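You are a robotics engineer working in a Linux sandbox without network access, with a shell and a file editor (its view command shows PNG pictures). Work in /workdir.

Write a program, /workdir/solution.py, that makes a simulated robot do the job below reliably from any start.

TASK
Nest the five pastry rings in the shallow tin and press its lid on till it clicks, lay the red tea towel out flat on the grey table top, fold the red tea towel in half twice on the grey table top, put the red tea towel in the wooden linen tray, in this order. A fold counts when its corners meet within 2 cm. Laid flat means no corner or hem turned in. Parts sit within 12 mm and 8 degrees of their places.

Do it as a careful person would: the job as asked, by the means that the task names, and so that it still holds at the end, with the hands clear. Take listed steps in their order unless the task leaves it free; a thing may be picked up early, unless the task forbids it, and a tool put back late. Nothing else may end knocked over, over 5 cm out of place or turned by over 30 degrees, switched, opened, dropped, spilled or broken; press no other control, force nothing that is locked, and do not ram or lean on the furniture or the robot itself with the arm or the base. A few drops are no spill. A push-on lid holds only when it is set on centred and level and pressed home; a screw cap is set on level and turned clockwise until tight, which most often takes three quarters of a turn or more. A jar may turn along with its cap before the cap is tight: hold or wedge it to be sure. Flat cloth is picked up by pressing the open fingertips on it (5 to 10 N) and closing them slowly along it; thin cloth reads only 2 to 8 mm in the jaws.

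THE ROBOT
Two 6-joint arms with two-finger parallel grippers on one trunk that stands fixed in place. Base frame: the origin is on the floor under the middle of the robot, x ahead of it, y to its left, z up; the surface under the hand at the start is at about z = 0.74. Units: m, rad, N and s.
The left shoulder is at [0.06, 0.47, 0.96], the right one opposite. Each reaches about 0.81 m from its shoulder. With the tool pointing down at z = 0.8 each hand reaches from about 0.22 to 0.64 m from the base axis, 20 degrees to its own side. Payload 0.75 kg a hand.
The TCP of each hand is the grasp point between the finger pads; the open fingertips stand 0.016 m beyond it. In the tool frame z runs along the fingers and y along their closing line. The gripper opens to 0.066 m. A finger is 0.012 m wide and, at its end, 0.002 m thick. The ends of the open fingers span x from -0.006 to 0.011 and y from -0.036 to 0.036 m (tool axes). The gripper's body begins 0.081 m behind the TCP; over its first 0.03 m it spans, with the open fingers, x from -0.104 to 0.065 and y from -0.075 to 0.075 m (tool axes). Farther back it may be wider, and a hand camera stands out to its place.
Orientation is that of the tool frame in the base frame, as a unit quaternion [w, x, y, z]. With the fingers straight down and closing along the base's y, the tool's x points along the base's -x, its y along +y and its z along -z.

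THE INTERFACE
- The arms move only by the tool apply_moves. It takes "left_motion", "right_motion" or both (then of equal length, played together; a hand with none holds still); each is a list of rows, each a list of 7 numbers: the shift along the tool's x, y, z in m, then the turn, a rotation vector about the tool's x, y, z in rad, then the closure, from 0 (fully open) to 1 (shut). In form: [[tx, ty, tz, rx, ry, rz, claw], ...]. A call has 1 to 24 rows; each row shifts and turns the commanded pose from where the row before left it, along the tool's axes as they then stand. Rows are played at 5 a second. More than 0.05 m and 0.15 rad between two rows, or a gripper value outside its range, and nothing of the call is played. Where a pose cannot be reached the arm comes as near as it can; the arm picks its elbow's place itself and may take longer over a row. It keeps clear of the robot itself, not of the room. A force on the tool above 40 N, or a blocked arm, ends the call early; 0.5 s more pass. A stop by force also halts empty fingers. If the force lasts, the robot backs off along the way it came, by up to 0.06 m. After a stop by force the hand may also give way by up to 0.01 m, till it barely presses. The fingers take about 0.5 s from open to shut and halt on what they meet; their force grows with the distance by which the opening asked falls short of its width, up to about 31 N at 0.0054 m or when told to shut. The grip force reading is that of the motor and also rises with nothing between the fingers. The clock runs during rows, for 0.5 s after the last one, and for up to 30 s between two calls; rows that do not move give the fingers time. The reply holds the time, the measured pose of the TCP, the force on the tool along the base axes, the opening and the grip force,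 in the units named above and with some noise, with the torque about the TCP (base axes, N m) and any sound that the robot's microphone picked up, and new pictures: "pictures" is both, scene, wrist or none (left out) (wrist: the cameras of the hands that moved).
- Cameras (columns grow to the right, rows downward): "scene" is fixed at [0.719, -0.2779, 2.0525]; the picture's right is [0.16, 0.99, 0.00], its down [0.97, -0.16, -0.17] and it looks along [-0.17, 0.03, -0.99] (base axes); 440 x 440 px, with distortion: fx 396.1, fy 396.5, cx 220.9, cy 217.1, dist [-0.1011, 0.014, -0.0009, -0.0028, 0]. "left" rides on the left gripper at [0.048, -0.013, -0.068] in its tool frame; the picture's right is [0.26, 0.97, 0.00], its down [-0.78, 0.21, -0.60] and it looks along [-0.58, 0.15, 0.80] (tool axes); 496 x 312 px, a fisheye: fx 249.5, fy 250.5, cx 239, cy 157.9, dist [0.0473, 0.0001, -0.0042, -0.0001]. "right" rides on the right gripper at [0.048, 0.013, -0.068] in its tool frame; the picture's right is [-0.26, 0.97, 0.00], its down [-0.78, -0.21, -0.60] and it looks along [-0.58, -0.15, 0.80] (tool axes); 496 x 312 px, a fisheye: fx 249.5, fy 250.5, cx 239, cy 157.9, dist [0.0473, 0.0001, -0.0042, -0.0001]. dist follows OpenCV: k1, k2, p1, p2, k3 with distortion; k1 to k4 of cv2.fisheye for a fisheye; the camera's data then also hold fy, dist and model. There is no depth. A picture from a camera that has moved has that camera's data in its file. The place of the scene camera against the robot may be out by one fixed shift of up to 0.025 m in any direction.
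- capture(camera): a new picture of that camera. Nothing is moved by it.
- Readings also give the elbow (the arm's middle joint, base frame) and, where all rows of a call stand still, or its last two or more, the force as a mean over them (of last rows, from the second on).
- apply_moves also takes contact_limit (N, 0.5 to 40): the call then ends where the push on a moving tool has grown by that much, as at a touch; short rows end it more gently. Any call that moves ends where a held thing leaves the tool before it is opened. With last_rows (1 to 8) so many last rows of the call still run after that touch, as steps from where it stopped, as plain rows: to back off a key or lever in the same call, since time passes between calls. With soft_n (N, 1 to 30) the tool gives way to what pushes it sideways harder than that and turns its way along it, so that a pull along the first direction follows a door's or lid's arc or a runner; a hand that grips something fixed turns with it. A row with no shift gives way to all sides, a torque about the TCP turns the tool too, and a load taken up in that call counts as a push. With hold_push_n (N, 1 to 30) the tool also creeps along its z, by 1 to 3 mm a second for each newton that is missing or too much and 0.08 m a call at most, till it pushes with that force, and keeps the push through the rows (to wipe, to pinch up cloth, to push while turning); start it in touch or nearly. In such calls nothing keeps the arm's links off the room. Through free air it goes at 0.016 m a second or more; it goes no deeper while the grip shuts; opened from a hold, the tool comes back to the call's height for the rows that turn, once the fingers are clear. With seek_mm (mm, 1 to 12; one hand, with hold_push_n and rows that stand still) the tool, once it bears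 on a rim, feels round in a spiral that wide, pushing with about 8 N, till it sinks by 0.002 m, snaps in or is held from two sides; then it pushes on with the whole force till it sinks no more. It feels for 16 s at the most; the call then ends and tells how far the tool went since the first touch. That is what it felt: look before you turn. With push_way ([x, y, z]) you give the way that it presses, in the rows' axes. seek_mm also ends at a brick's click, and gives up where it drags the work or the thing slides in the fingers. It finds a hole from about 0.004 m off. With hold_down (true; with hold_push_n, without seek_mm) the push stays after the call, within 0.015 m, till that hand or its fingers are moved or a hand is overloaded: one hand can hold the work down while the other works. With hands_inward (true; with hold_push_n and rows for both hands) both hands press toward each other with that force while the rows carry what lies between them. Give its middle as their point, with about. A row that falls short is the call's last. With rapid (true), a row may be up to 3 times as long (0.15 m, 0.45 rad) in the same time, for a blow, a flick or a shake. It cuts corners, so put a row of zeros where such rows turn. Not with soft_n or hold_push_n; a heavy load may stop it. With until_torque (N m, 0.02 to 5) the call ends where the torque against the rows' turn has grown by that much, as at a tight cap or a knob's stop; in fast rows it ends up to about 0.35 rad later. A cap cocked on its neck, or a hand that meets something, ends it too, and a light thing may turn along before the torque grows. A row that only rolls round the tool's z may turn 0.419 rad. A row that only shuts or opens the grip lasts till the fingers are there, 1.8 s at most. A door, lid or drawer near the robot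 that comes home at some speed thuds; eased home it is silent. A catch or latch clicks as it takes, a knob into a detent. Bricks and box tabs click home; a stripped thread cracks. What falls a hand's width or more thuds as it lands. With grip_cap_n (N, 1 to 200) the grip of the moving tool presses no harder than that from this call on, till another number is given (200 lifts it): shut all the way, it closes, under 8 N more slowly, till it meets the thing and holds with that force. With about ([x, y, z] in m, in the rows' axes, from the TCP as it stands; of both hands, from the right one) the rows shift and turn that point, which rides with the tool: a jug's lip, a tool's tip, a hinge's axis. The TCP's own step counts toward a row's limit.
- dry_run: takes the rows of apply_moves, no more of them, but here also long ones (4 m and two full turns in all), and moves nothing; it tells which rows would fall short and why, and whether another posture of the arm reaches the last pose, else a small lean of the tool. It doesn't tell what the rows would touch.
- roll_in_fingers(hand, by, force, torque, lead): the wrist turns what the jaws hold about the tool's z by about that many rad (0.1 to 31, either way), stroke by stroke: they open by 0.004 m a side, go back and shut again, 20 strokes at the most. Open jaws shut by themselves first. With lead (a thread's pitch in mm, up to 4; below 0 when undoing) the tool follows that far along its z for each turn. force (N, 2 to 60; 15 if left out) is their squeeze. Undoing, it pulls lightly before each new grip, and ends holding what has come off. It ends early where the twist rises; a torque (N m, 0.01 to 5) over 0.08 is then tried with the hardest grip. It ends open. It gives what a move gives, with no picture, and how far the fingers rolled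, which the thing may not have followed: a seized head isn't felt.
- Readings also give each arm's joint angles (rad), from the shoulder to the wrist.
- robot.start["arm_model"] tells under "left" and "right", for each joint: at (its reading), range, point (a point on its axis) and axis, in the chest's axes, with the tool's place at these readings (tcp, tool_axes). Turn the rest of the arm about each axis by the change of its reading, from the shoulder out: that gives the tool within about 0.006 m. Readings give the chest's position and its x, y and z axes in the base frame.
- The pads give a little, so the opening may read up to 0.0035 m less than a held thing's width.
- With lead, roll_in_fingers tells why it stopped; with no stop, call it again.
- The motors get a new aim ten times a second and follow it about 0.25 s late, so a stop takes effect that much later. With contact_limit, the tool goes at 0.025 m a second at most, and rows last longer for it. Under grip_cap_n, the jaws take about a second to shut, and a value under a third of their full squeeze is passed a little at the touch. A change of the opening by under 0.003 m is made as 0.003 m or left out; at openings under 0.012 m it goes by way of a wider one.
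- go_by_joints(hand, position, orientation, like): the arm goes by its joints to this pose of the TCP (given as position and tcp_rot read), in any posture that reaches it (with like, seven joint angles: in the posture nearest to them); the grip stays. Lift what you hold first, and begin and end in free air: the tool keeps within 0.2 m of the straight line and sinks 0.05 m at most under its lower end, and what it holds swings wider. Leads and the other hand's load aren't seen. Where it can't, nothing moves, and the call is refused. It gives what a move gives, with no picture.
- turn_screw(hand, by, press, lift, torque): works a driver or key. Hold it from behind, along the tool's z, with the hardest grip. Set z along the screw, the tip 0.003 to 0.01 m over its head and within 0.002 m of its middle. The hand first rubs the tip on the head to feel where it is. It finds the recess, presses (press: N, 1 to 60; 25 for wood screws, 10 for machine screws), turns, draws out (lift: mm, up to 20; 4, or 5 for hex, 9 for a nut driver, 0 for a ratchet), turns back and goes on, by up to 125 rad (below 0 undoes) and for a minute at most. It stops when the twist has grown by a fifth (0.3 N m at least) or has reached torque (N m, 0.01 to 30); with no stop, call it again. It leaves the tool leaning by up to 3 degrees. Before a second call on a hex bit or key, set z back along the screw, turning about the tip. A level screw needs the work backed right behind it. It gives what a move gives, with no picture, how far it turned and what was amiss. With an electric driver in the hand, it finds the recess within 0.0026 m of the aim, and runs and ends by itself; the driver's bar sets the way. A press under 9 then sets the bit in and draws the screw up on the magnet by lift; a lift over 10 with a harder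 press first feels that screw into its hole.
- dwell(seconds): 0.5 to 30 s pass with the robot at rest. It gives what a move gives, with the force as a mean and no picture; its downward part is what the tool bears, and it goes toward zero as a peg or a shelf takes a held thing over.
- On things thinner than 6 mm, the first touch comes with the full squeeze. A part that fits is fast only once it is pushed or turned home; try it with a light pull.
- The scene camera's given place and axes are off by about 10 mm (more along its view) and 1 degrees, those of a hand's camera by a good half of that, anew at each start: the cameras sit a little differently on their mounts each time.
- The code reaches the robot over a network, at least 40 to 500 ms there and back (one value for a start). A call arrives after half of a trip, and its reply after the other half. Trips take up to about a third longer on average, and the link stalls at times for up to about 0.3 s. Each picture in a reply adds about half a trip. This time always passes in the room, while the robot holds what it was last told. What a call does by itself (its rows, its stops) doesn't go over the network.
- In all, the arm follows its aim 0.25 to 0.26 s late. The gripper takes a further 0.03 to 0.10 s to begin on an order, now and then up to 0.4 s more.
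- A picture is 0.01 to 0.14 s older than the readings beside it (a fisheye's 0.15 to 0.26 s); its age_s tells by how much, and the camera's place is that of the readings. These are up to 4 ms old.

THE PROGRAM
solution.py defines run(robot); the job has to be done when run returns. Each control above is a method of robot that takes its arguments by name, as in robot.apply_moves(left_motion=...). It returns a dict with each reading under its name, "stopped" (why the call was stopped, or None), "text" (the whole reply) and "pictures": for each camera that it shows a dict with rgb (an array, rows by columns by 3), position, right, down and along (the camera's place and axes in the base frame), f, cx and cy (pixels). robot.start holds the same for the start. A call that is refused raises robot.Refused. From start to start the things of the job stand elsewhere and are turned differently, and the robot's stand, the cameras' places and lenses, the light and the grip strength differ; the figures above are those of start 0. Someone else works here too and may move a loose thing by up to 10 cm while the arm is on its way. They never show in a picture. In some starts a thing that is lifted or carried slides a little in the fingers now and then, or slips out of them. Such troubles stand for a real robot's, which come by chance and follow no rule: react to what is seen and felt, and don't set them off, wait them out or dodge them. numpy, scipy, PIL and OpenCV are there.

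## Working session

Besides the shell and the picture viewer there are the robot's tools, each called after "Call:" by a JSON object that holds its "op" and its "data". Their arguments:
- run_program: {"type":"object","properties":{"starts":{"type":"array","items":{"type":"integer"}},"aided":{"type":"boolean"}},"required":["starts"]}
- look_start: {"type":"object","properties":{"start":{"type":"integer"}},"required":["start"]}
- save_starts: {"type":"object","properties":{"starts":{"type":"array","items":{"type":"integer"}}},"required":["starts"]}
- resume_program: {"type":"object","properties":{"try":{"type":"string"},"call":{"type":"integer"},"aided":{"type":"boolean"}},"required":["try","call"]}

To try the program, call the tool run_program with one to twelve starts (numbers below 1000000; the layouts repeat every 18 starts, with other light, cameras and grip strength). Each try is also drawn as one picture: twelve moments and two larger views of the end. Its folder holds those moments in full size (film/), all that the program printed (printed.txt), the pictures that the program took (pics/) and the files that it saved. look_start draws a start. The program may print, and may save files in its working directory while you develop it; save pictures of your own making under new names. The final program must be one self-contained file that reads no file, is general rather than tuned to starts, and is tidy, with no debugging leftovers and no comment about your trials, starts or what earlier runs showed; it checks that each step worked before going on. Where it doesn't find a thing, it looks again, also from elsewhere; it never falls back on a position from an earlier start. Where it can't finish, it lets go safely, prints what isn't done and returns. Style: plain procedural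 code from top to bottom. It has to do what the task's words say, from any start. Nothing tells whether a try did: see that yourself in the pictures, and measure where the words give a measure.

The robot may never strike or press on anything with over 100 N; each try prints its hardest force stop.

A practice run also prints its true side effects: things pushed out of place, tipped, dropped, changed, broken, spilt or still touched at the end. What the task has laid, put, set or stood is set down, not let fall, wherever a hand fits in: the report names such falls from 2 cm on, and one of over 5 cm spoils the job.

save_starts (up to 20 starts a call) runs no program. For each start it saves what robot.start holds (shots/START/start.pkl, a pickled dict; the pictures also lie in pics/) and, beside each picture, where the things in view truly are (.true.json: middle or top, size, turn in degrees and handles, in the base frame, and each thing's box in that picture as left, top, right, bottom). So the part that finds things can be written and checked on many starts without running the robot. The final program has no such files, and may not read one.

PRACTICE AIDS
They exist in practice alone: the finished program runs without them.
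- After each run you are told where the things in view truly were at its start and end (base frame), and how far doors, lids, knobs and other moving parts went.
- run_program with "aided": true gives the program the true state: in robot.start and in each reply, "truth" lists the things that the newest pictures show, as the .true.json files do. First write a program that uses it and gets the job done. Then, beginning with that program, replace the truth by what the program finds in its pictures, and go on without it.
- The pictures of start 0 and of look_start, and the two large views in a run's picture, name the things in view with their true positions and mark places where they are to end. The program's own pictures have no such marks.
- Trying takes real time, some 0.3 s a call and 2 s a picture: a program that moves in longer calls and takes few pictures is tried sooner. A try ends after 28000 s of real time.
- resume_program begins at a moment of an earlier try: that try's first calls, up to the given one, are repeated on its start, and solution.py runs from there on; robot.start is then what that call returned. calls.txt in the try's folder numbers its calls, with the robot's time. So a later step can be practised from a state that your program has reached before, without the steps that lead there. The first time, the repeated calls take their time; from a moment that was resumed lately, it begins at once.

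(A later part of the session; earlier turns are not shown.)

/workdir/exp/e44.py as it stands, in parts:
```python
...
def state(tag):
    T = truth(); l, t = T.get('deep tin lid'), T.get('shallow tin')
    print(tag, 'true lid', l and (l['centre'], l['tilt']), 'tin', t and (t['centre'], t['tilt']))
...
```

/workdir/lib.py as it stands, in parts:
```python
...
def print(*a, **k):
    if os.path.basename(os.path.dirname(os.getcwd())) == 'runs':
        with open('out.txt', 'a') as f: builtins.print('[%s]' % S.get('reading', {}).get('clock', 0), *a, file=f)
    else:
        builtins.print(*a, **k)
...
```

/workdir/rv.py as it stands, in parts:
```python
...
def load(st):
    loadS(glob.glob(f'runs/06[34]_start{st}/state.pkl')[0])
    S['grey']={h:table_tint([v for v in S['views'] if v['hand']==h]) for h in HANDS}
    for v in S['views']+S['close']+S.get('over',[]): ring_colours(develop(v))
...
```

```bash
cd /workdir && cat pt.py | head -30; python3 - <<'E'
import pickle
st=pickle.load(open('runs/134_start36/state.pkl','rb'))
print(list(st.keys()))
print([p[0] if isinstance(p,tuple) else p for p in st.get('pics',[])][:40])
E
```

```text
import sys,glob,pickle,os
from viz import *
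# pt.py cols scale 'tag[:hand],tag..' RUN...   (turned upright, last of each tag and hand)
cols=int(sys.argv[1]); sc=float(sys.argv[2]); ims=[]
for r in sys.argv[4:]:
  for d in sorted(glob.glob('runs/%s*'%r)):
    if not os.path.exists(d+'/state.pkl'): continue
    P=pickle.load(open(d+'/state.pkl','rb'))['pics']
    for t in sys.argv[3].split(','):
        tag,_,hand=t.partition(':'); m=[p for p in P if p.get('tag')==tag and p['hand'].startswith(hand)]
        im=m[-1]['rgb'][:312,:,::-1] if m else np.zeros((312,496,3),np.uint8)
        ims.append(text(cv2.resize(np.ascontiguousarray(im[::-1,::-1]),None,fx=sc,fy=sc,interpolation=cv2.INTER_AREA if sc<1 else cv2.INTER_CUBIC),'%s %s'%(d[5:].replace('_start','/'),t)))
grid(ims,cols)
['reading', 'adrift', 'heard', 'held', 'things', 'drawn', 'command', 'claw', 'errors', 'lead', 'mount', 'fingers', 'views', 'grey', 'limit', 'variant', 'pics', 'board', 'n', 'last aim', 'lane', 'tag', 'charts', 'pairs', 'facing', 'stripes', 'tilt']
[{'position': array([ 0.3073, -0.2533,  0.9334]), 'right': array([ 0.2552,  0.9593, -0.1205]), 'down': array([ 0.952 , -0.2276,  0.2046]), 'along': array([ 0.1688, -0.1669, -0.9714]), 'f': 249.5, 'cx': 239.0, 'cy': 157.9, 'fy': 250.5, 'dist': array([ 0.0473,  0.0001, -0.0042, -0.0001]), 'model': 'fisheye', 'age_s': 0.167, 'rgb': array([[[ 31,  27,  24],
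        [ 29,  23,  21],
        [ 27,  22,  20],
        ...,
        [  1,   0,   0],
        [  2,   1,   1],
        [  2,   2,   1]],

       [[ 30,  24,  23],
        [ 28,  23,  21],
        [ 27,  24,  21],
        ...,
        [  0,   0,   0],
        [  0,   0,   0],
        [  0,   0,   0]],

       [[ 30,  24,  23],
        [ 28,  23,  21],
        [ 28,  23,  21],
        ...,
        [  0,   0,   0],
        [  0,   0,   0],
        [  1,   0,   1]],

       ...,

       [[ 40,  25,  13],
        [ 53,  34,  21],
        [ 69,  46,  29],
        ...,
        [  0,   0,   0],
        [  0,   0,   0],
        [  0,   1,   0]],

       [[ 78,  54,  34],
        [ 94,  66,  43],
        [107,  74,  49],
        ...,
        [  0,   0,   0],
        [  0,   0,   0],
        [  0,   0,   0]],

       [[118,  86,  58],
        [129,  92,  64],
        [131,  92,  62],
        ...,
        [  0,   0,   0],
        [  1,   0,   0],
        [  0,   0,   0]]], shape=(312, 496, 3), dtype=uint8), 'hand': 'right', 'read': (array([ 0.3197, -0.2669,  0.8521]), array([[-0.90105079,  0.02640912, -0.43290881],
       [ 0.02818493,  0.99960004,  0.00231575],
       [ 0.43279683, -0.0101149 , -0.90143474]])), 'gap': 0.066, 'q': array([0.52947113, 0.37544551, 1.85839066, 0.2305776 , 1.30670069,
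       0.45187987]), 'place': array([ 0.30896617, -0.25732623,  0.92189517]), 'axes': array([[ 0.23201672,  0.95593136,  0.1798985 ],
       [ 0.96734021, -0.20734536, -0.14581092],
       [-0.10208411,  0.20785363, -0.97281843]]), 'tool': (array([ 0.32317301, -0.26594122,  0.8511392 ]), array([[-9.06929413e-01,  3.25682601e-04, -4.21282488e-01],
       [-9.48441606e-05,  9.99999518e-01,  9.77252592e-04],
       [ 4.21282603e-01,  9.26255303e-04, -9.06928944e-01]])), 'clock': 48.2, 'tag': 'flatten'}, {'position': array([ 0.2031, -0.0718,  0.9128]), 'right': array([0.4436, 0.896 , 0.0202]), 'down': array([ 0.7301, -0.3744,  0.5717]), 'along': array([ 0.5197, -0.2388, -0.8203]), 'f': 249.5, 'cx': 239.0, 'cy': 157.9, 'fy': 250.5, 'dist': array([ 0.0473,  0.0001, -0.0042, -0.0001]), 'model': 'fisheye', 'age_s': 0.194, 'rgb': array([[[47, 50, 48],
        [50, 47, 48],
        [54, 54, 55],
        ...,
        [ 2,  2,  0],
        [ 5,  4,  4],
        [ 8, 10,  9]],

       [[45, 47, 46],
        [49, 47, 48],
        [50, 48, 51],
        ...,
        [ 7,  9,  5],
        [ 3,  4,  3],
        [ 5,  6,  6]],

       [[45, 45, 43],
        [49, 47, 49],
        [47, 45, 48],
        ...,
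        [ 5,  7,  4],
        [ 3,  2,  1],
        [ 2,  1,  0]],

       ...,

       [[ 8,  9,  6],
        [10,  9, 11],
        [10, 11, 11],
        ...,
        [ 0,  0,  0],
        [ 1,  0,  0],
        [ 0,  1,  1]],

       [[ 7,  5,  4],
        [ 5,  4,  5],
        [ 7,  6,  7],
        ...,
        [ 0,  0,  0],
        [ 0,  0,  0],
        [ 0,  0,  0]],

       [[ 9,  6,  8],
        [ 7,  6,  6],
        [ 5,  3,  6],
        ...,
        [ 0,  0,  0],
        [ 0,  0,  0],
        [ 6,  0,  3]]], shape=(312, 496, 3), dtype=uint8), 'hand': 'left', 'read': (array([ 0.246 , -0.0919,  0.8432]), array([[-0.75187865,  0.65904308, -0.01845815],
       [ 0.65842728,  0.75202861,  0.03043835],
       [ 0.03394124,  0.0107326 , -0.9993662 ]])), 'gap': 0.066, 'q': array([1.24876198, 1.17882837, 0.31478008, 0.00814993, 1.68449734,
       0.53067894]), 'place': array([ 0.20723102, -0.07213456,  0.90243344]), 'axes': array([[ 0.41951732,  0.7317246 ,  0.53720046],
       [ 0.90770256, -0.34402854, -0.24025074],
       [ 0.00901491,  0.58840758, -0.80851422]]), 'tool': (array([ 0.24571232, -0.09686864,  0.84127434]), array([[-0.76709104,  0.64153213,  0.0028037 ],
       [ 0.64150056,  0.76699127,  0.01419255],
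       [ 0.00695456,  0.01268555, -0.99989535]])), 'clock': 65.6, 'tag': 'flatten'}, {'position': array([ 0.22  , -0.0685,  0.9313]), 'right': array([-0.2165,  0.9725,  0.0851]), 'down': array([0.919 , 0.1736, 0.354 ]), 'along': array([ 0.3296,  0.1549, -0.9314]), 'f': 249.5, 'cx': 239.0, 'cy': 157.9, 'fy': 250.5, 'dist': array([ 0.0473,  0.0001, -0.0042, -0.0001]), 'model': 'fisheye', 'age_s': 0.199, 'rgb': array([[[65, 65, 60],
        [65, 65, 62],
        [62, 58, 57],
        ...,
        [ 0,  0,  0],
        [ 0,  0,  0],
        [ 8,  4,  6]],

       [[66, 67, 61],
        [69, 68, 65],
        [69, 64, 66],
        ...,
        [ 0,  0,  0],
        [ 0,  0,  0],
        [ 3,  1,  2]],

       [[65, 65, 64],
        [72, 73, 72],
        [76, 72, 72],
        ...,
        [ 0,  0,  0],
        [ 0,  2,  2],
        [ 3,  3,  1]],

       ...,

       [[ 8,  7,  6],
        [ 9,  7,  8],
        [ 7,  9,  9],
        ...,
        [ 2,  0,  1],
        [ 2,  1,  1],
        [ 0,  0,  0]],

       [[ 5,  7,  6],
        [10,  8,  8],
        [ 6,  7,  6],
        ...,
        [ 0,  0,  0],
        [ 0,  0,  0],
        [ 0,  0,  0]],

       [[ 5,  4,  7],
        [ 9,  9, 10],
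        [10,  8,  9],
        ...,
        [ 0,  0,  0],
        [ 0,  0,  0],
        [ 0,  0,  0]]], shape=(312, 496, 3), dtype=uint8), 'hand': 'left', 'read': (array([ 0.247 , -0.0561,  0.8525]), array([[-0.95809971,  0.03031025, -0.28482666],
       [ 0.02512176,  0.99944552,  0.02185292],
       [ 0.2853311 ,  0.01378194, -0.95832991]])), 'gap': 0.066, 'q': array([1.14012336, 1.00165193, 0.66127206, 0.25301625, 1.61952027,
       1.10606617]), 'place': array([ 0.21899533, -0.06600735,  0.92023152]), 'axes': array([[-0.24747061,  0.90662642,  0.34174088],
       [ 0.96641085,  0.20572931,  0.15403089],
       [ 0.06934236,  0.36838022, -0.92708557]]), 'tool': (array([ 0.24730334, -0.06077994,  0.84949009]), array([[-0.96516003,  0.00550845, -0.26160233],
       [ 0.0036789 ,  0.99996524,  0.00748285],
       [ 0.26163446,  0.00625974, -0.96514674]])), 'clock': 80.8, 'tag': 'flatten'}, {'position': array([ 0.251 , -0.3254,  0.9346]), 'right': array([ 0.2588,  0.9593, -0.1128]), 'down': array([ 0.9509, -0.2325,  0.2046]), 'along': array([ 0.1701, -0.1602, -0.9723]), 'f': 249.5, 'cx': 239.0, 'cy': 157.9, 'fy': 250.5, 'dist': array([ 0.0473,  0.0001, -0.0042, -0.0001]), 'model': 'fisheye', 'age_s': 0.171, 'rgb': array([[[ 38,  37,  34],
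        [ 37,  34,  32],
        [ 37,  34,  31],
        ...,
        [  0,   0,   0],
        [  0,   0,   0],
        [  1,   2,   1]],

       [[ 36,  33,  31],
        [ 36,  34,  31],
        [ 37,  35,  32],
        ...,
        [  0,   0,   0],
        [  0,   0,   0],
        [  2,   1,   1]],

       [[ 36,  33,  31],
        [ 36,  35,  31],
        [ 36,  34,  31],
        ...,
        [  0,   0,   1],
        [  0,   1,   1],
        [  0,   0,   0]],

       ...,

       [[ 48,  30,  18],
        [ 74,  53,  36],
        [107,  82,  59],
        ...,
        [  1,   0,   0],
        [  0,   0,   0],
        [  1,   1,   1]],

       [[ 91,  65,  43],
        [131, 101,  74],
        [157, 125,  92],
        ...,
        [  1,   1,   1],
        [  0,   0,   0],
        [  0,   0,   0]],

       [[130,  98,  69],
        [164, 128,  94],
        [177, 139, 102],
        ...,
        [  0,   0,   0],
        [  0,   0,   0],
        [  0,   0,   0]]], shape=(312, 496, 3), dtype=uint8), 'hand': 'right', 'read': (array([ 0.2634, -0.3386,  0.8535]), array([[-0.90099566,  0.03013384, -0.43278028],
       [ 0.02835809,  0.99954206,  0.01055854],
       [ 0.43290026, -0.00275962, -0.9014376 ]])), 'gap': 0.066, 'q': array([0.42038177, 0.15978466, 2.19962567, 0.20073712, 1.19679785,
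       0.33724203]), 'place': array([ 0.25298388, -0.3297325 ,  0.92314958]), 'axes': array([[ 0.23474864,  0.95499115,  0.18134216],
       [ 0.96736917, -0.21121775, -0.13994269],
       [-0.09534135,  0.20827617, -0.97341207]]), 'tool': (array([ 0.26730095, -0.33792369,  0.8523655 ]), array([[-9.07716409e-01,  2.95108540e-03, -4.19573846e-01],
       [-4.46466636e-04,  9.99967906e-01,  7.99920161e-03],
       [ 4.19583986e-01,  7.44833228e-03, -9.07685959e-01]])), 'clock': 80.8, 'tag': 'flatten'}, {'position': array([ 0.2025, -0.063 ,  0.9373]), 'right': array([-0.2048,  0.9717,  0.1178]), 'down': array([0.9644, 0.1798, 0.1937]), 'along': array([ 0.167 ,  0.1533, -0.974 ]), 'f': 249.5, 'cx': 239.0, 'cy': 157.9, 'fy': 250.5, 'dist': array([ 0.0473,  0.0001, -0.0042, -0.0001]), 'model': 'fisheye', 'age_s': 0.217, 'rgb': array([[[46, 42, 45],
        [47, 43, 42],
        [50, 47, 46],
        ...,
        [ 0,  0,  0],
        [ 0,  0,  0],
        [ 2,  5,  3]],

       [[45, 41, 42],
        [46, 44, 43],
        [48, 47, 47],
        ...,
        [ 0,  0,  0],
        [ 0,  0,  0],
        [ 2,  5,  3]],

       [[45, 44, 46],
        [45, 44, 46],
        [45, 45, 45],
        ...,
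        [ 1,  0,  2],
        [ 0,  0,  0],
        [ 1,  0,  0]],

       ...,

       [[14, 14, 11],
        [16, 16, 15],
        [ 8,  5,  5],
        ...,
        [ 0,  0,  0],
        [ 0,  0,  0],
        [ 0,  0,  0]],

       [[17, 16, 13],
        [14, 11, 10],
        [12,  8, 10],
        ...,
        [ 0,  0,  0],
        [ 0,  0,  0],
        [ 0,  0,  0]],

       [[14,  8, 12],
        [11, 10,  9],
        [ 8,  8,  6],
        ...,
        [ 0,  0,  0],
        [ 0,  0,  0],
        [ 0,  0,  0]]], shape=(312, 496, 3), dtype=uint8), 'hand': 'left', 'read': (array([ 0.2154, -0.0509,  0.8552]), array([[-0.895783  ,  0.02758045, -0.44363514],
       [ 0.02302434,  0.99961233,  0.01565463],
       [ 0.44389491,  0.00380875, -0.89607076]])), 'gap': 0.0656, 'q': array([1.13517831, 0.97193809, 0.75188902, 0.4060599 , 1.63242981,
       1.09121779]), 'place': array([ 0.19991625, -0.0603689 ,  0.92582852]), 'axes': array([[-0.23815126,  0.95441113,  0.17995383],
       [ 0.96507221,  0.21171623,  0.15431093],
       [ 0.10917693,  0.21041778, -0.97149614]]), 'tool': (array([ 0.21588692, -0.05510694,  0.85132838]), array([[-9.07389745e-01,  3.99999770e-04, -4.20290008e-01],
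       [-1.48725105e-03,  9.99990230e-01,  4.16263100e-03],
       [ 4.20287567e-01,  4.40220544e-03, -9.07380285e-01]])), 'clock': 156.6, 'tag': 'fold 1'}, {'position': array([ 0.2105, -0.3448,  0.933 ]), 'right': array([ 0.2566,  0.9596, -0.1156]), 'down': array([ 0.9494, -0.2279,  0.2159]), 'along': array([ 0.1809, -0.1652, -0.9695]), 'f': 249.5, 'cx': 239.0, 'cy': 157.9, 'fy': 250.5, 'dist': array([ 0.0473,  0.0001, -0.0042, -0.0001]), 'model': 'fisheye', 'age_s': 0.19, 'rgb': array([[[ 21,  20,  18],
        [ 22,  21,  17],
        [ 22,  20,  16],
        ...,
        [  0,   0,   0],
        [  0,   0,   1],
        [  0,   0,   0]],

       [[ 19,  17,  14],
        [ 21,  19,  17],
        [ 21,  19,  17],
        ...,
        [  0,   0,   0],
        [  0,   0,   0],
        [  0,   0,   0]],

       [[ 22,  20,  17],
        [ 22,  20,  18],
        [ 21,  19,  18],
        ...,
        [  0,   1,   0],
        [  1,   2,   2],
        [  0,   1,   1]],

       ...,

       [[ 32,  21,  14],
        [ 45,  30,  19],
        [ 76,  55,  38],
        ...,
        [  0,   0,   0],
        [  0,   0,   0],
        [  3,   2,   2]],

       [[ 52,  35,  21],
        [ 91,  70,  49],
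        [131, 103,  75],
        ...,
        [  0,   0,   0],
        [  0,   0,   0],
        [  1,   0,   0]],

       [[ 84,  64,  45],
        [136, 110,  83],
        [171, 138, 102],
        ...,
        [  2,   1,   1],
        [  1,   0,   1],
        [  2,   1,   1]]], shape=(312, 496, 3), dtype=uint8), 'hand': 'right', 'read': (array([ 0.2237, -0.3584,  0.8519]), array([[-0.90629396,  0.02495893, -0.4219103 ],
       [ 0.02582344,  0.9996598 ,  0.00366619],
       [ 0.42185827, -0.00757253, -0.90663016]])), 'gap': 0.0655, 'q': array([0.42064303, 0.04382971, 2.36844691, 0.19486361, 1.13692179,
       0.32941187]), 'place': array([ 0.21269082, -0.34926769,  0.92163235]), 'axes': array([[ 0.23212149,  0.95352618,  0.19211308],
       [ 0.96770915, -0.20642879, -0.14465876],
       [-0.09827825,  0.21948799, -0.97065257]]), 'tool': (array([ 0.22778363, -0.35779758,  0.85104972]), array([[-9.12080050e-01, -8.66782913e-04, -4.10011257e-01],
       [-1.56289257e-03,  9.99997850e-01,  1.36265059e-03],
       [ 4.10009194e-01,  1.88364997e-03, -9.12079444e-01]])), 'clock': 156.6, 'tag': 'fold 1'}, {'position': array([ 0.1992, -0.0612,  0.9401]), 'right': array([-0.2045,  0.9721,  0.1146]), 'down': array([0.9651, 0.1807, 0.1894]), 'along': array([ 0.1634,  0.1493, -0.9752]), 'f': 249.5, 'cx': 239.0, 'cy': 157.9, 'fy': 250.5, 'dist': array([ 0.0473,  0.0001, -0.0042, -0.0001]), 'model': 'fisheye', 'age_s': 0.199, 'rgb': array([[[52, 51, 52],
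        [38, 37, 38],
        [39, 35, 38],
        ...,
        [ 1,  0,  0],
        [ 0,  0,  0],
        [ 0,  0,  0]],

       [[47, 43, 46],
        [42, 40, 43],
        [42, 40, 41],
        ...,
        [ 0,  0,  0],
        [ 1,  0,  3],
        [ 0,  0,  2]],

       [[42, 38, 40],
        [42, 40, 46],
        [47, 45, 48],
        ...,
        [ 0,  0,  0],
        [ 0,  0,  0],
        [ 0,  0,  0]],

       ...,

       [[ 6,  4,  5],
        [ 6,  5,  6],
        [ 8,  9,  9],
        ...,
        [ 0,  0,  0],
        [ 0,  0,  0],
        [ 0,  0,  0]],

       [[ 4,  3,  3],
        [ 7,  6,  6],
        [10,  9, 11],
        ...,
        [ 2,  1,  4],
        [ 2,  0,  2],
        [ 0,  0,  1]],

       [[10, 11, 11],
        [ 7,  6,  7],
        [ 9,  8,  9],
        ...,
        [ 3,  4,  5],
        [ 0,  0,  2],
        [ 5,  4,  5]]], shape=(312, 496, 3), dtype=uint8), 'hand': 'left', 'read': (array([ 0.2119, -0.0496,  0.8579]), array([[-8.94711352e-01,  2.66894015e-02, -4.45846692e-01],
< truncated lines 394-1720 >
...217]), 'down': array([ 0.953 , -0.2217,  0.2064]), 'along': array([ 0.1712, -0.1675, -0.9709]), 'f': 249.5, 'cx': 239.0, 'cy': 157.9, 'fy': 250.5, 'dist': array([ 0.0473,  0.0001, -0.0042, -0.0001]), 'model': 'fisheye', 'age_s': 0.194, 'rgb': array([[[ 26,  21,  20],
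        [ 27,  24,  22],
        [ 29,  25,  24],
        ...,
        [  1,   1,   1],
        [  1,   1,   0],
        [  1,   0,   0]],

       [[ 25,  22,  20],
        [ 27,  23,  20],
        [ 29,  25,  22],
        ...,
        [  1,   1,   1],
        [  1,   0,   0],
        [  0,   0,   0]],

       [[ 27,  24,  21],
        [ 28,  24,  21],
        [ 28,  23,  20],
        ...,
        [  0,   0,   0],
        [  1,   0,   0],
        [  0,   0,   0]],

       ...,

       [[ 31,  22,  15],
        [ 42,  30,  19],
        [ 71,  54,  37],
        ...,
        [  1,   1,   0],
        [  3,   3,   3],
        [  0,   0,   0]],

       [[ 49,  35,  22],
        [ 86,  66,  47],
        [125,  99,  74],
        ...,
        [  0,   0,   0],
        [  0,   0,   0],
        [  0,   0,   0]],

       [[ 79,  59,  43],
        [133, 105,  82],
        [164, 131, 100],
        ...,
        [  0,   1,   0],
        [  0,   1,   1],
        [  0,   1,   0]]], shape=(312, 496, 3), dtype=uint8), 'hand': 'right', 'read': (array([ 0.3118, -0.1987,  0.9879]), array([[-9.01193853e-01,  2.01172154e-02, -4.32949115e-01],
       [ 2.27811115e-02,  9.99740010e-01, -9.65962327e-04],
       [ 4.32817120e-01, -1.07335814e-02, -9.01417845e-01]])), 'gap': 0.0656, 'q': array([0.67607703, 0.28416184, 1.49886461, 0.27487799, 1.71163865,
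       0.68854585]), 'place': array([ 0.30064625, -0.18870052,  1.05749326]), 'axes': array([[ 0.22919669,  0.95629839,  0.18155512],
       [ 0.96804828, -0.20444523, -0.14520561],
       [-0.10174181,  0.20903477, -0.97260119]]), 'tool': (array([ 0.31496752, -0.19726809,  0.9867546 ]), array([[-9.07449727e-01, -2.72104978e-03, -4.20151864e-01],
       [-2.88148131e-03,  9.99995817e-01, -2.52858502e-04],
       [ 4.20150794e-01,  9.81203362e-04, -9.07453772e-01]])), 'clock': 360.4, 'tag': 'folded'}, {'position': array([ 0.3765, -0.1143,  1.0566]), 'right': array([-0.0803,  0.9932, -0.0842]), 'down': array([0.9253, 0.1056, 0.3641]), 'along': array([ 0.3705, -0.0487, -0.9276]), 'f': 249.5, 'cx': 239.0, 'cy': 157.9, 'fy': 250.5, 'dist': array([ 0.0473,  0.0001, -0.0042, -0.0001]), 'model': 'fisheye', 'age_s': 0.189, 'rgb': array([[[134,  89,  55],
        [137,  91,  54],
        [144,  97,  59],
        ...,
        [  2,   2,   2],
        [  0,   0,   0],
        [  0,   0,   0]],

       [[136,  90,  55],
        [139,  94,  56],
        [144,  98,  59],
        ...,
        [  0,   1,   2],
        [  1,   1,   1],
        [  0,   0,   0]],

       [[135,  91,  56],
        [140,  95,  58],
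        [145,  99,  60],
        ...,
        [  0,   0,   0],
        [  0,   0,   0],
        [  0,   0,   0]],

       ...,

       [[ 32,  31,  27],
        [ 52,  49,  46],
        [ 78,  73,  70],
        ...,
        [  2,   2,   2],
        [  1,   2,   1],
        [  1,   0,   0]],

       [[ 61,  57,  53],
        [ 90,  86,  81],
        [115, 108, 103],
        ...,
        [  2,   3,   3],
        [  1,   2,   1],
        [  1,   1,   1]],

       [[ 91,  86,  80],
        [111, 104, 100],
        [125, 115, 109],
        ...,
        [  2,   1,   1],
        [  2,   2,   2],
        [  3,   2,   2]]], shape=(312, 496, 3), dtype=uint8), 'hand': 'right', 'read': (array([ 0.4056, -0.1182,  0.9791]), array([[-0.91053512, -0.32465313, -0.25598074],
       [-0.30833589,  0.94572117, -0.10266665],
       [ 0.27541745, -0.01455354, -0.96121455]])), 'gap': 0.066, 'q': array([0.75294073, 0.73727541, 0.7359453 , 0.10715701, 1.92688133,
       0.44928123]), 'place': array([ 0.38041052, -0.11703683,  1.04542664]), 'axes': array([[-0.10423131,  0.92173132,  0.37356018],
       [ 0.99203311,  0.12307589, -0.02688185],
       [-0.0707541 ,  0.36778214, -0.92721635]]), 'tool': (array([ 0.40792835, -0.11674017,  0.97815747]), array([[-0.90599169, -0.34626116, -0.24347948],
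       [-0.33202103,  0.93809933, -0.09864927],
       [ 0.26256635, -0.00853511, -0.96487619]])), 'clock': 408.4, 'tag': 'folded'}, {'position': array([ 0.3404, -0.1477,  1.0684]), 'right': array([ 0.2491,  0.9601, -0.1272]), 'down': array([ 0.9531, -0.2197,  0.2082]), 'along': array([ 0.172 , -0.1732, -0.9698]), 'f': 249.5, 'cx': 239.0, 'cy': 157.9, 'fy': 250.5, 'dist': array([ 0.0473,  0.0001, -0.0042, -0.0001]), 'model': 'fisheye', 'age_s': 0.173, 'rgb': array([[[ 20,  18,  14],
        [ 22,  19,  18],
        [ 19,  17,  15],
        ...,
        [  0,   0,   0],
        [  0,   0,   0],
        [  0,   0,   0]],

       [[ 20,  19,  16],
        [ 23,  21,  19],
        [ 21,  19,  17],
        ...,
        [  0,   0,   0],
        [  0,   0,   0],
        [  0,   0,   0]],

       [[ 20,  17,  16],
        [ 21,  18,  17],
        [ 20,  17,  16],
        ...,
        [  0,   0,   0],
        [  1,   1,   0],
        [  0,   0,   0]],

       ...,

       [[ 20,  28,  26],
        [ 33,  46,  44],
        [ 46,  67,  63],
        ...,
        [  1,   0,   0],
        [  0,   0,   0],
        [  0,   0,   0]],

       [[ 40,  57,  53],
        [ 62,  85,  81],
        [ 72, 102,  97],
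        ...,
        [  0,   0,   0],
        [  0,   0,   0],
        [  1,   0,   0]],

       [[ 65,  90,  84],
        [ 83, 113, 107],
        [ 83, 120, 115],
        ...,
        [  1,   1,   0],
        [  1,   0,   0],
        [  1,   1,   0]]], shape=(312, 496, 3), dtype=uint8), 'hand': 'right', 'read': (array([ 0.353 , -0.1618,  0.9873]), array([[-0.90203907,  0.01880509, -0.43124458],
       [ 0.02411109,  0.99968588, -0.00684058],
       [ 0.43098048, -0.01656825, -0.90220913]])), 'gap': 0.066, 'q': array([0.68451171, 0.48178428, 1.19032151, 0.2788663 , 1.81922109,
       0.72850004]), 'place': array([ 0.34134062, -0.15127088,  1.05710803]), 'axes': array([[ 0.22915437,  0.95622866,  0.18197532],
       [ 0.96746724, -0.20315237, -0.15078546],
       [-0.10721666,  0.21060831, -0.97167316]]), 'tool': (array([ 0.35569227, -0.1602442 ,  0.98642586]), array([[-9.07625418e-01, -2.80918932e-03, -4.19771615e-01],
       [-5.44700129e-04,  9.99984648e-01, -5.51433787e-03],
       [ 4.19780661e-01, -4.77630356e-03, -9.07613014e-01]])), 'clock': 408.4, 'tag': 'folded'}, {'position': array([ 0.3809, -0.1175,  1.0585]), 'right': array([-0.0776,  0.9936, -0.0815]), 'down': array([0.9285, 0.1017, 0.3571]), 'along': array([ 0.3632, -0.048 , -0.9305]), 'f': 249.5, 'cx': 239.0, 'cy': 157.9, 'fy': 250.5, 'dist': array([ 0.0473,  0.0001, -0.0042, -0.0001]), 'model': 'fisheye', 'age_s': 0.184, 'rgb': array([[[159, 111,  69],
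        [164, 115,  73],
        [168, 120,  76],
        ...,
        [  0,   0,   0],
        [  0,   1,   0],
        [  2,   2,   2]],

       [[159, 111,  69],
        [165, 117,  74],
        [167, 119,  75],
        ...,
        [  0,   0,   0],
        [  0,   0,   0],
        [  0,   0,   0]],

       [[159, 112,  69],
        [166, 117,  74],
        [167, 120,  75],
        ...,
        [  0,   0,   0],
        [  0,   0,   0],
        [  0,   0,   1]],

       ...,

       [[ 33,  31,  30],
        [ 49,  49,  48],
        [ 77,  74,  73],
        ...,
        [  0,   0,   0],
        [  0,   0,   0],
        [  0,   0,   0]],

       [[ 58,  57,  57],
        [ 87,  87,  85],
        [113, 112, 110],
        ...,
        [  0,   0,   0],
        [  0,   0,   0],
        [  0,   0,   0]],

       [[ 81,  81,  80],
        [109, 111, 109],
        [130, 130, 128],
        ...,
        [  0,   1,   1],
        [  1,   1,   2],
        [  0,   0,   0]]], shape=(312, 496, 3), dtype=uint8), 'hand': 'right', 'read': (array([ 0.4094, -0.1212,  0.9804]), array([[-0.90903387, -0.32216531, -0.26432355],
       [-0.30649838,  0.94663451, -0.09970884],
       [ 0.28234053, -0.00962397, -0.95926597]])), 'gap': 0.066, 'q': array([0.74128409, 0.7471405 , 0.71354848, 0.11261771, 1.94439268,
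       0.44324081]), 'place': array([ 0.38471426, -0.12023895,  1.04728117]), 'axes': array([[-0.10135154,  0.92496141,  0.36629803],
       [ 0.99252496,  0.11917273, -0.02630711],
       [-0.06798579,  0.36089367, -0.93012563]]), 'tool': (array([ 0.41171296, -0.11990204,  0.97980216]), array([[-0.90507822, -0.34307859, -0.25125781],
       [-0.329433  ,  0.93929816, -0.09587945],
       [ 0.26890018, -0.00400579, -0.96315972]])), 'clock': 445.0, 'tag': 'folded'}, {'position': array([ 0.3441, -0.1513,  1.0693]), 'right': array([ 0.2504,  0.9594, -0.1297]), 'down': array([ 0.9531, -0.2208,  0.2071]), 'along': array([ 0.1701, -0.1754, -0.9697]), 'f': 249.5, 'cx': 239.0, 'cy': 157.9, 'fy': 250.5, 'dist': array([ 0.0473,  0.0001, -0.0042, -0.0001]), 'model': 'fisheye', 'age_s': 0.178, 'rgb': array([[[ 23,  20,  17],
        [ 24,  21,  18],
        [ 23,  21,  17],
        ...,
        [  1,   0,   1],
        [  0,   0,   0],
        [  0,   0,   0]],

       [[ 24,  20,  18],
        [ 24,  19,  17],
        [ 24,  21,  17],
        ...,
        [  0,   0,   0],
        [  0,   0,   0],
        [  0,   0,   0]],

       [[ 25,  21,  17],
        [ 23,  20,  17],
        [ 23,  20,  17],
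        ...,
        [  0,   0,   0],
        [  1,   1,   0],
        [  0,   0,   0]],

       ...,

       [[ 24,  32,  30],
        [ 36,  50,  48],
        [ 53,  74,  71],
        ...,
        [  1,   2,   2],
        [  1,   1,   1],
        [  0,   0,   0]],

       [[ 44,  64,  59],
        [ 67,  91,  87],
        [ 86, 117, 111],
        ...,
        [  0,   1,   0],
        [  0,   1,   0],
        [  0,   0,   0]],

       [[ 66,  94,  90],
        [ 88, 121, 116],
        [ 97, 134, 129],
        ...,
        [  0,   0,   0],
        [  0,   2,   1],
        [  0,   0,   0]]], shape=(312, 496, 3), dtype=uint8), 'hand': 'right', 'read': (array([ 0.3568, -0.1653,  0.9884]), array([[-0.90115408,  0.02028993, -0.43302383],
       [ 0.0265053 ,  0.99961404, -0.00832115],
       [ 0.43268787, -0.01897606, -0.90134406]])), 'gap': 0.066, 'q': array([0.67395611, 0.48445344, 1.18338911, 0.27568759, 1.82825431,
       0.72163503]), 'place': array([ 0.34502679, -0.15490468,  1.05801295]), 'axes': array([[ 0.2305385 ,  0.956243  ,  0.18014249],
       [ 0.9668582 , -0.20423519, -0.15320969],
       [-0.10971425,  0.20949298, -0.97163546]]), 'tool': (array([ 0.35924833, -0.16405616,  0.98732732]), array([[-0.90693734, -0.00120446, -0.42126383],
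       [ 0.00184265,  0.999975  , -0.00682613],
       [ 0.42126152, -0.00696711, -0.90691245]])), 'clock': 445.0, 'tag': 'folded'}, {'position': array([ 0.3677, -0.1944,  0.8279]), 'right': array([0.297 , 0.9419, 0.1568]), 'down': array([ 0.766 , -0.3331,  0.5499]), 'along': array([ 0.5702, -0.0432, -0.8204]), 'f': 249.5, 'cx': 239.0, 'cy': 157.9, 'fy': 250.5, 'dist': array([ 0.0473,  0.0001, -0.0042, -0.0001]), 'model': 'fisheye', 'age_s': 0.167, 'rgb': array([[[105, 102, 100],
        [106, 103, 100],
        [107, 102, 100],
        ...,
        [  3,   2,   2],
        [  0,   0,   0],
        [  0,   1,   0]],

       [[104, 102,  99],
        [105, 102,  99],
        [106, 101,  99],
        ...,
        [  1,   1,   1],
        [  0,   0,   0],
        [  1,   2,   2]],

       [[105, 101,  99],
        [105, 101,  98],
        [104,  99,  98],
        ...,
        [  0,   0,   0],
        [  0,   0,   0],
        [  0,   0,   0]],

       ...,

       [[ 42,  39,  37],
        [ 41,  38,  35],
        [ 38,  35,  34],
        ...,
        [  0,   0,   0],
        [  0,   0,   0],
        [  0,   0,   0]],

       [[ 40,  38,  35],
        [ 41,  39,  36],
        [ 38,  36,  34],
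        ...,
        [  0,   0,   0],
        [  0,   0,   0],
        [  0,   0,   0]],

       [[ 39,  37,  35],
        [ 39,  37,  36],
        [ 41,  37,  36],
        ...,
        [  2,   3,   2],
        [  2,   2,   1],
        [  0,   0,   0]]], shape=(312, 496, 3), dtype=uint8), 'hand': 'right', 'read': (array([ 0.4138, -0.1975,  0.759 ]), array([[-9.99109274e-01,  4.21943884e-02, -5.40440459e-04],
       [ 4.15378534e-02,  9.85658312e-01,  1.63561302e-01],
       [ 7.43405876e-03,  1.63393165e-01, -9.86533024e-01]])), 'gap': 0.011, 'q': array([0.59515844, 0.60627656, 1.76966021, 0.21713427, 0.68416882,
       0.47510766]), 'place': array([ 0.37375189, -0.19653095,  0.81715637]), 'axes': array([[ 0.26533736,  0.7697352 ,  0.58060641],
       [ 0.94949908, -0.3132132 , -0.01868107],
       [ 0.16747411,  0.55624204, -0.81397003]]), 'tool': (array([ 0.41701793, -0.19601953,  0.75875904]), array([[-0.99985456,  0.01230535,  0.01180816],
       [ 0.01409731,  0.98599526,  0.16617643],
       [-0.00959793,  0.16631872, -0.98602534]])), 'clock': 461.2, 'tag': 'gripped'}, {'position': array([ 0.3844, -0.4124,  1.0696]), 'right': array([ 0.2501,  0.9619, -0.1102]), 'down': array([ 0.9536, -0.2251,  0.2   ]), 'along': array([ 0.1675, -0.1551, -0.9736]), 'f': 249.5, 'cx': 239.0, 'cy': 157.9, 'fy': 250.5, 'dist': array([ 0.0473,  0.0001, -0.0042, -0.0001]), 'model': 'fisheye', 'age_s': 0.186, 'rgb': array([[[ 91,  78,  65],
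        [ 93,  80,  68],
        [ 90,  78,  66],
        ...,
        [  0,   0,   0],
        [  1,   1,   2],
        [  1,   2,   2]],

       [[ 91,  79,  68],
        [ 89,  78,  67],
        [ 89,  78,  66],
        ...,
        [  0,   0,   0],
        [  1,   0,   1],
        [  1,   1,   2]],

       [[ 91,  81,  69],
        [ 91,  79,  68],
        [ 91,  80,  68],
        ...,
        [  0,   0,   0],
        [  0,   1,   1],
        [  0,   0,   0]],

       ...,

       [[ 33,  28,  22],
        [ 47,  41,  34],
        [ 58,  51,  43],
        ...,
        [  1,   1,   0],
        [  0,   0,   0],
        [  0,   0,   0]],

       [[ 63,  55,  48],
        [ 88,  79,  70],
        [105,  94,  82],
        ...,
        [  0,   1,   0],
        [  0,   0,   0],
        [  1,   0,   1]],

       [[ 97,  87,  78],
        [123, 111,  99],
        [137, 124, 108],
        ...,
        [  2,   1,   1],
        [  1,   1,   0],
        [  1,   1,   1]]], shape=(312, 496, 3), dtype=uint8), 'hand': 'right', 'read': (array([ 0.3966, -0.4251,  0.9885]), array([[-0.90038812,  0.02082836, -0.43458879],
       [ 0.01815359,  0.9997821 ,  0.01030523],
       [ 0.43470873,  0.00138936, -0.90057004]])), 'gap': 0.0659, 'q': array([0.10159915, 0.25712385, 1.53738592, 0.05561413, 1.79396579,
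       0.12194208]), 'place': array([ 0.38613594, -0.41704707,  1.05848621]), 'axes': array([[ 0.22797028,  0.95725735,  0.17801098],
       [ 0.96879064, -0.20472852, -0.13975312],
       [-0.09733577,  0.20431493, -0.97405398]]), 'tool': (array([ 0.4001977 , -0.4252171 ,  0.98764853]), array([[-0.9058555 , -0.00358598, -0.42357165],
       [-0.00597302,  0.99997288,  0.00430816],
       [ 0.42354472,  0.00643257, -0.90585236]])), 'clock': 479.8, 'tag': 'tray'}]
```

```bash
cd /workdir; python3 pt.py 4 0.85 'hover fold 2:right,after 2:right' 134_start36 134_start44 134_start46 134_start48 134_start62 134_start64 134_start41 134_start43 134_start45 134_start47 134_start51 134_start63
```

```text
(no output)
```

View /workdir/v/a.png

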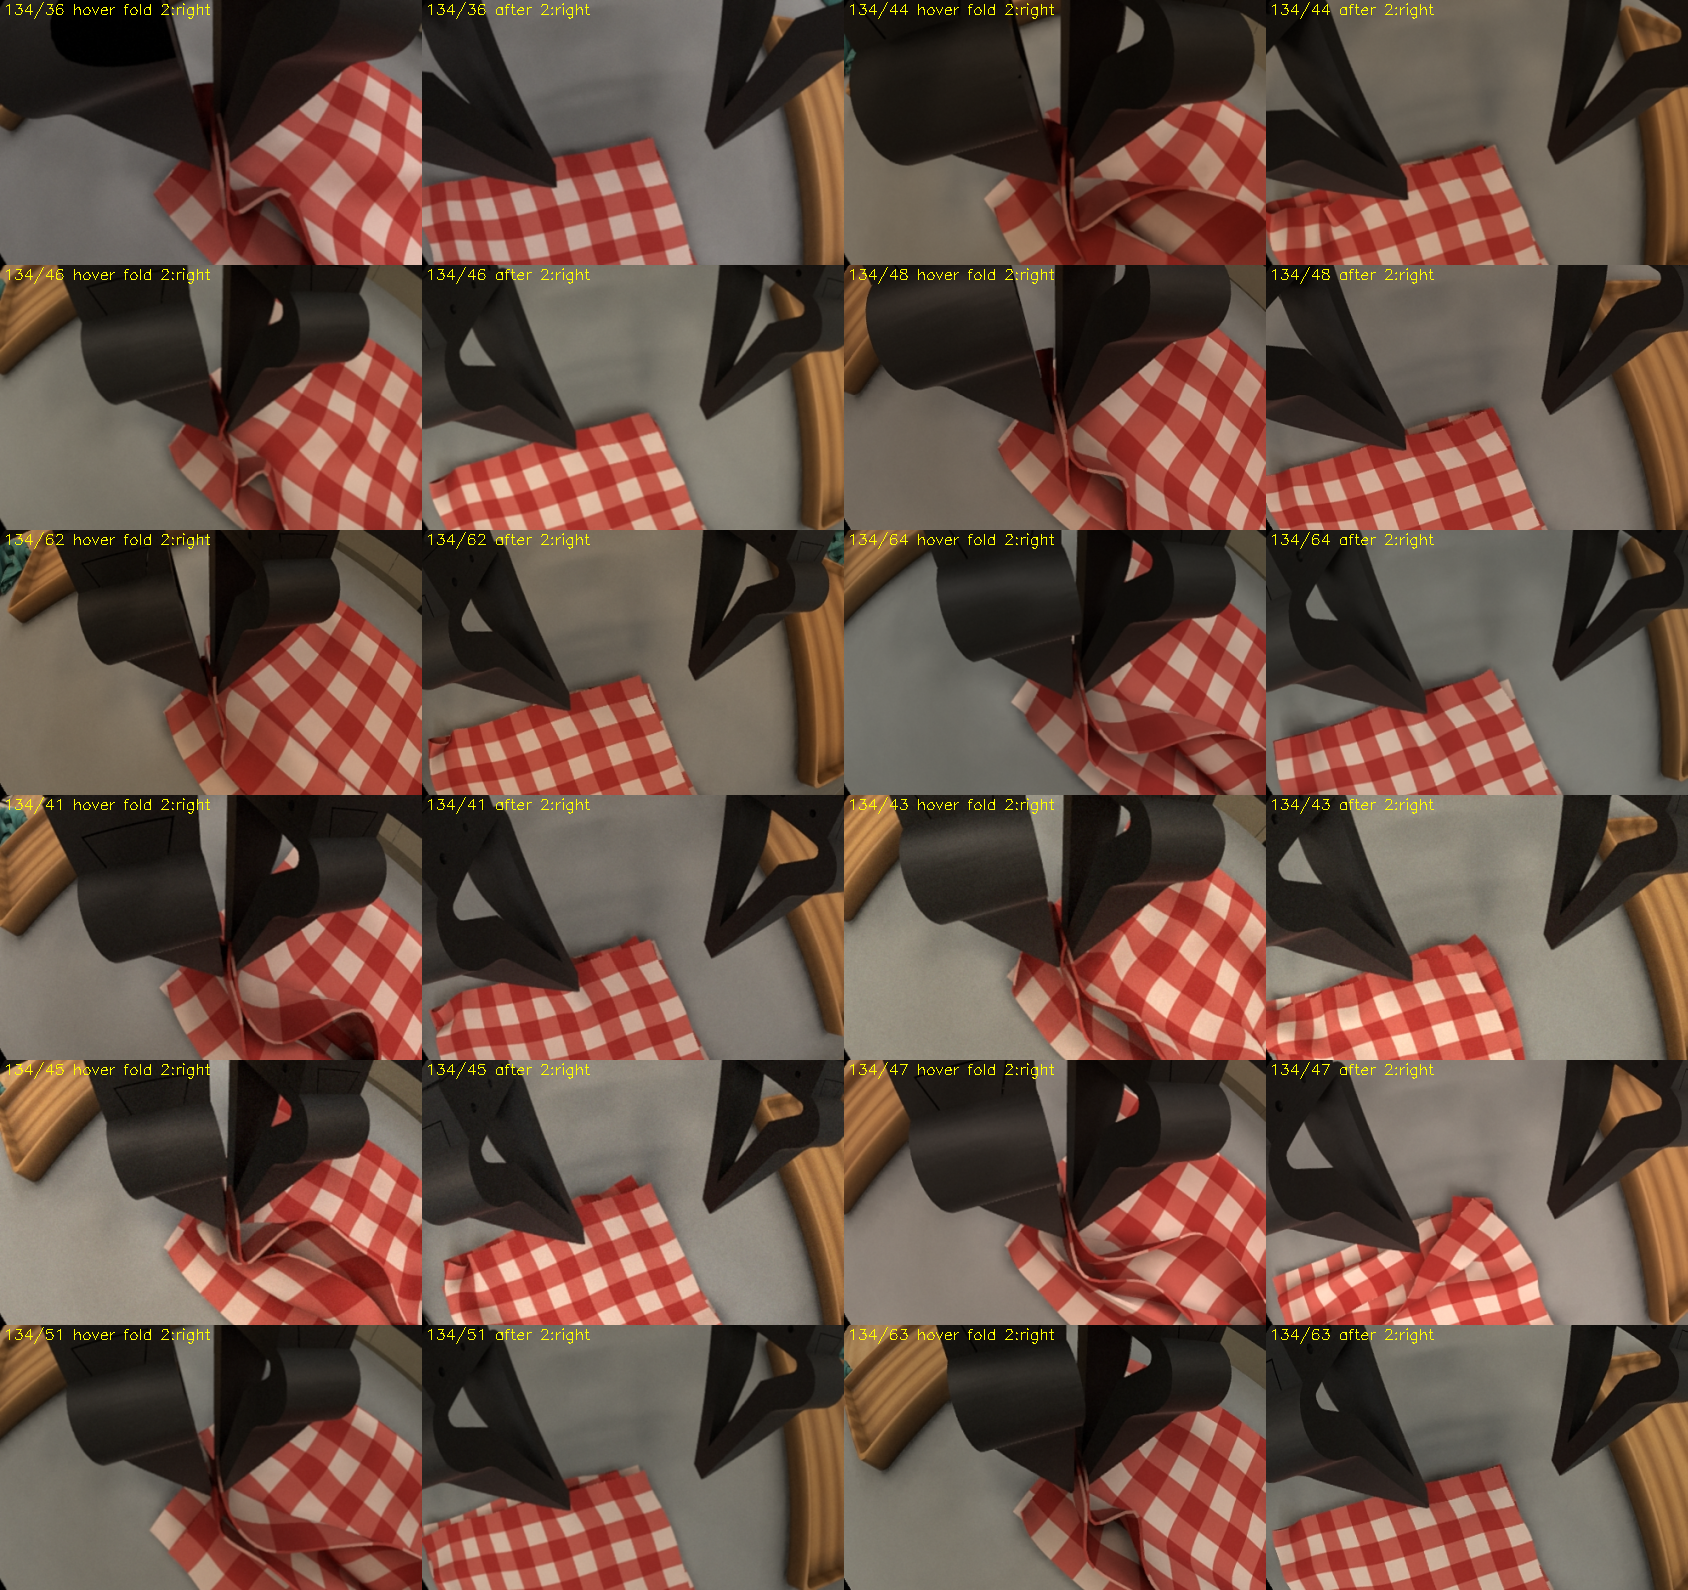

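```bash
cd /workdir && python3 pt.py 6 0.62 'drawn in fold 2:right,half over fold 2:right,hover fold 2:right' 134_start36 134_start44 134_start46 134_start48 134_start62 134_start64 134_start41 134_start43 134_start45 134_start47 134_start51 134_start63
```

```text
(no output)
```

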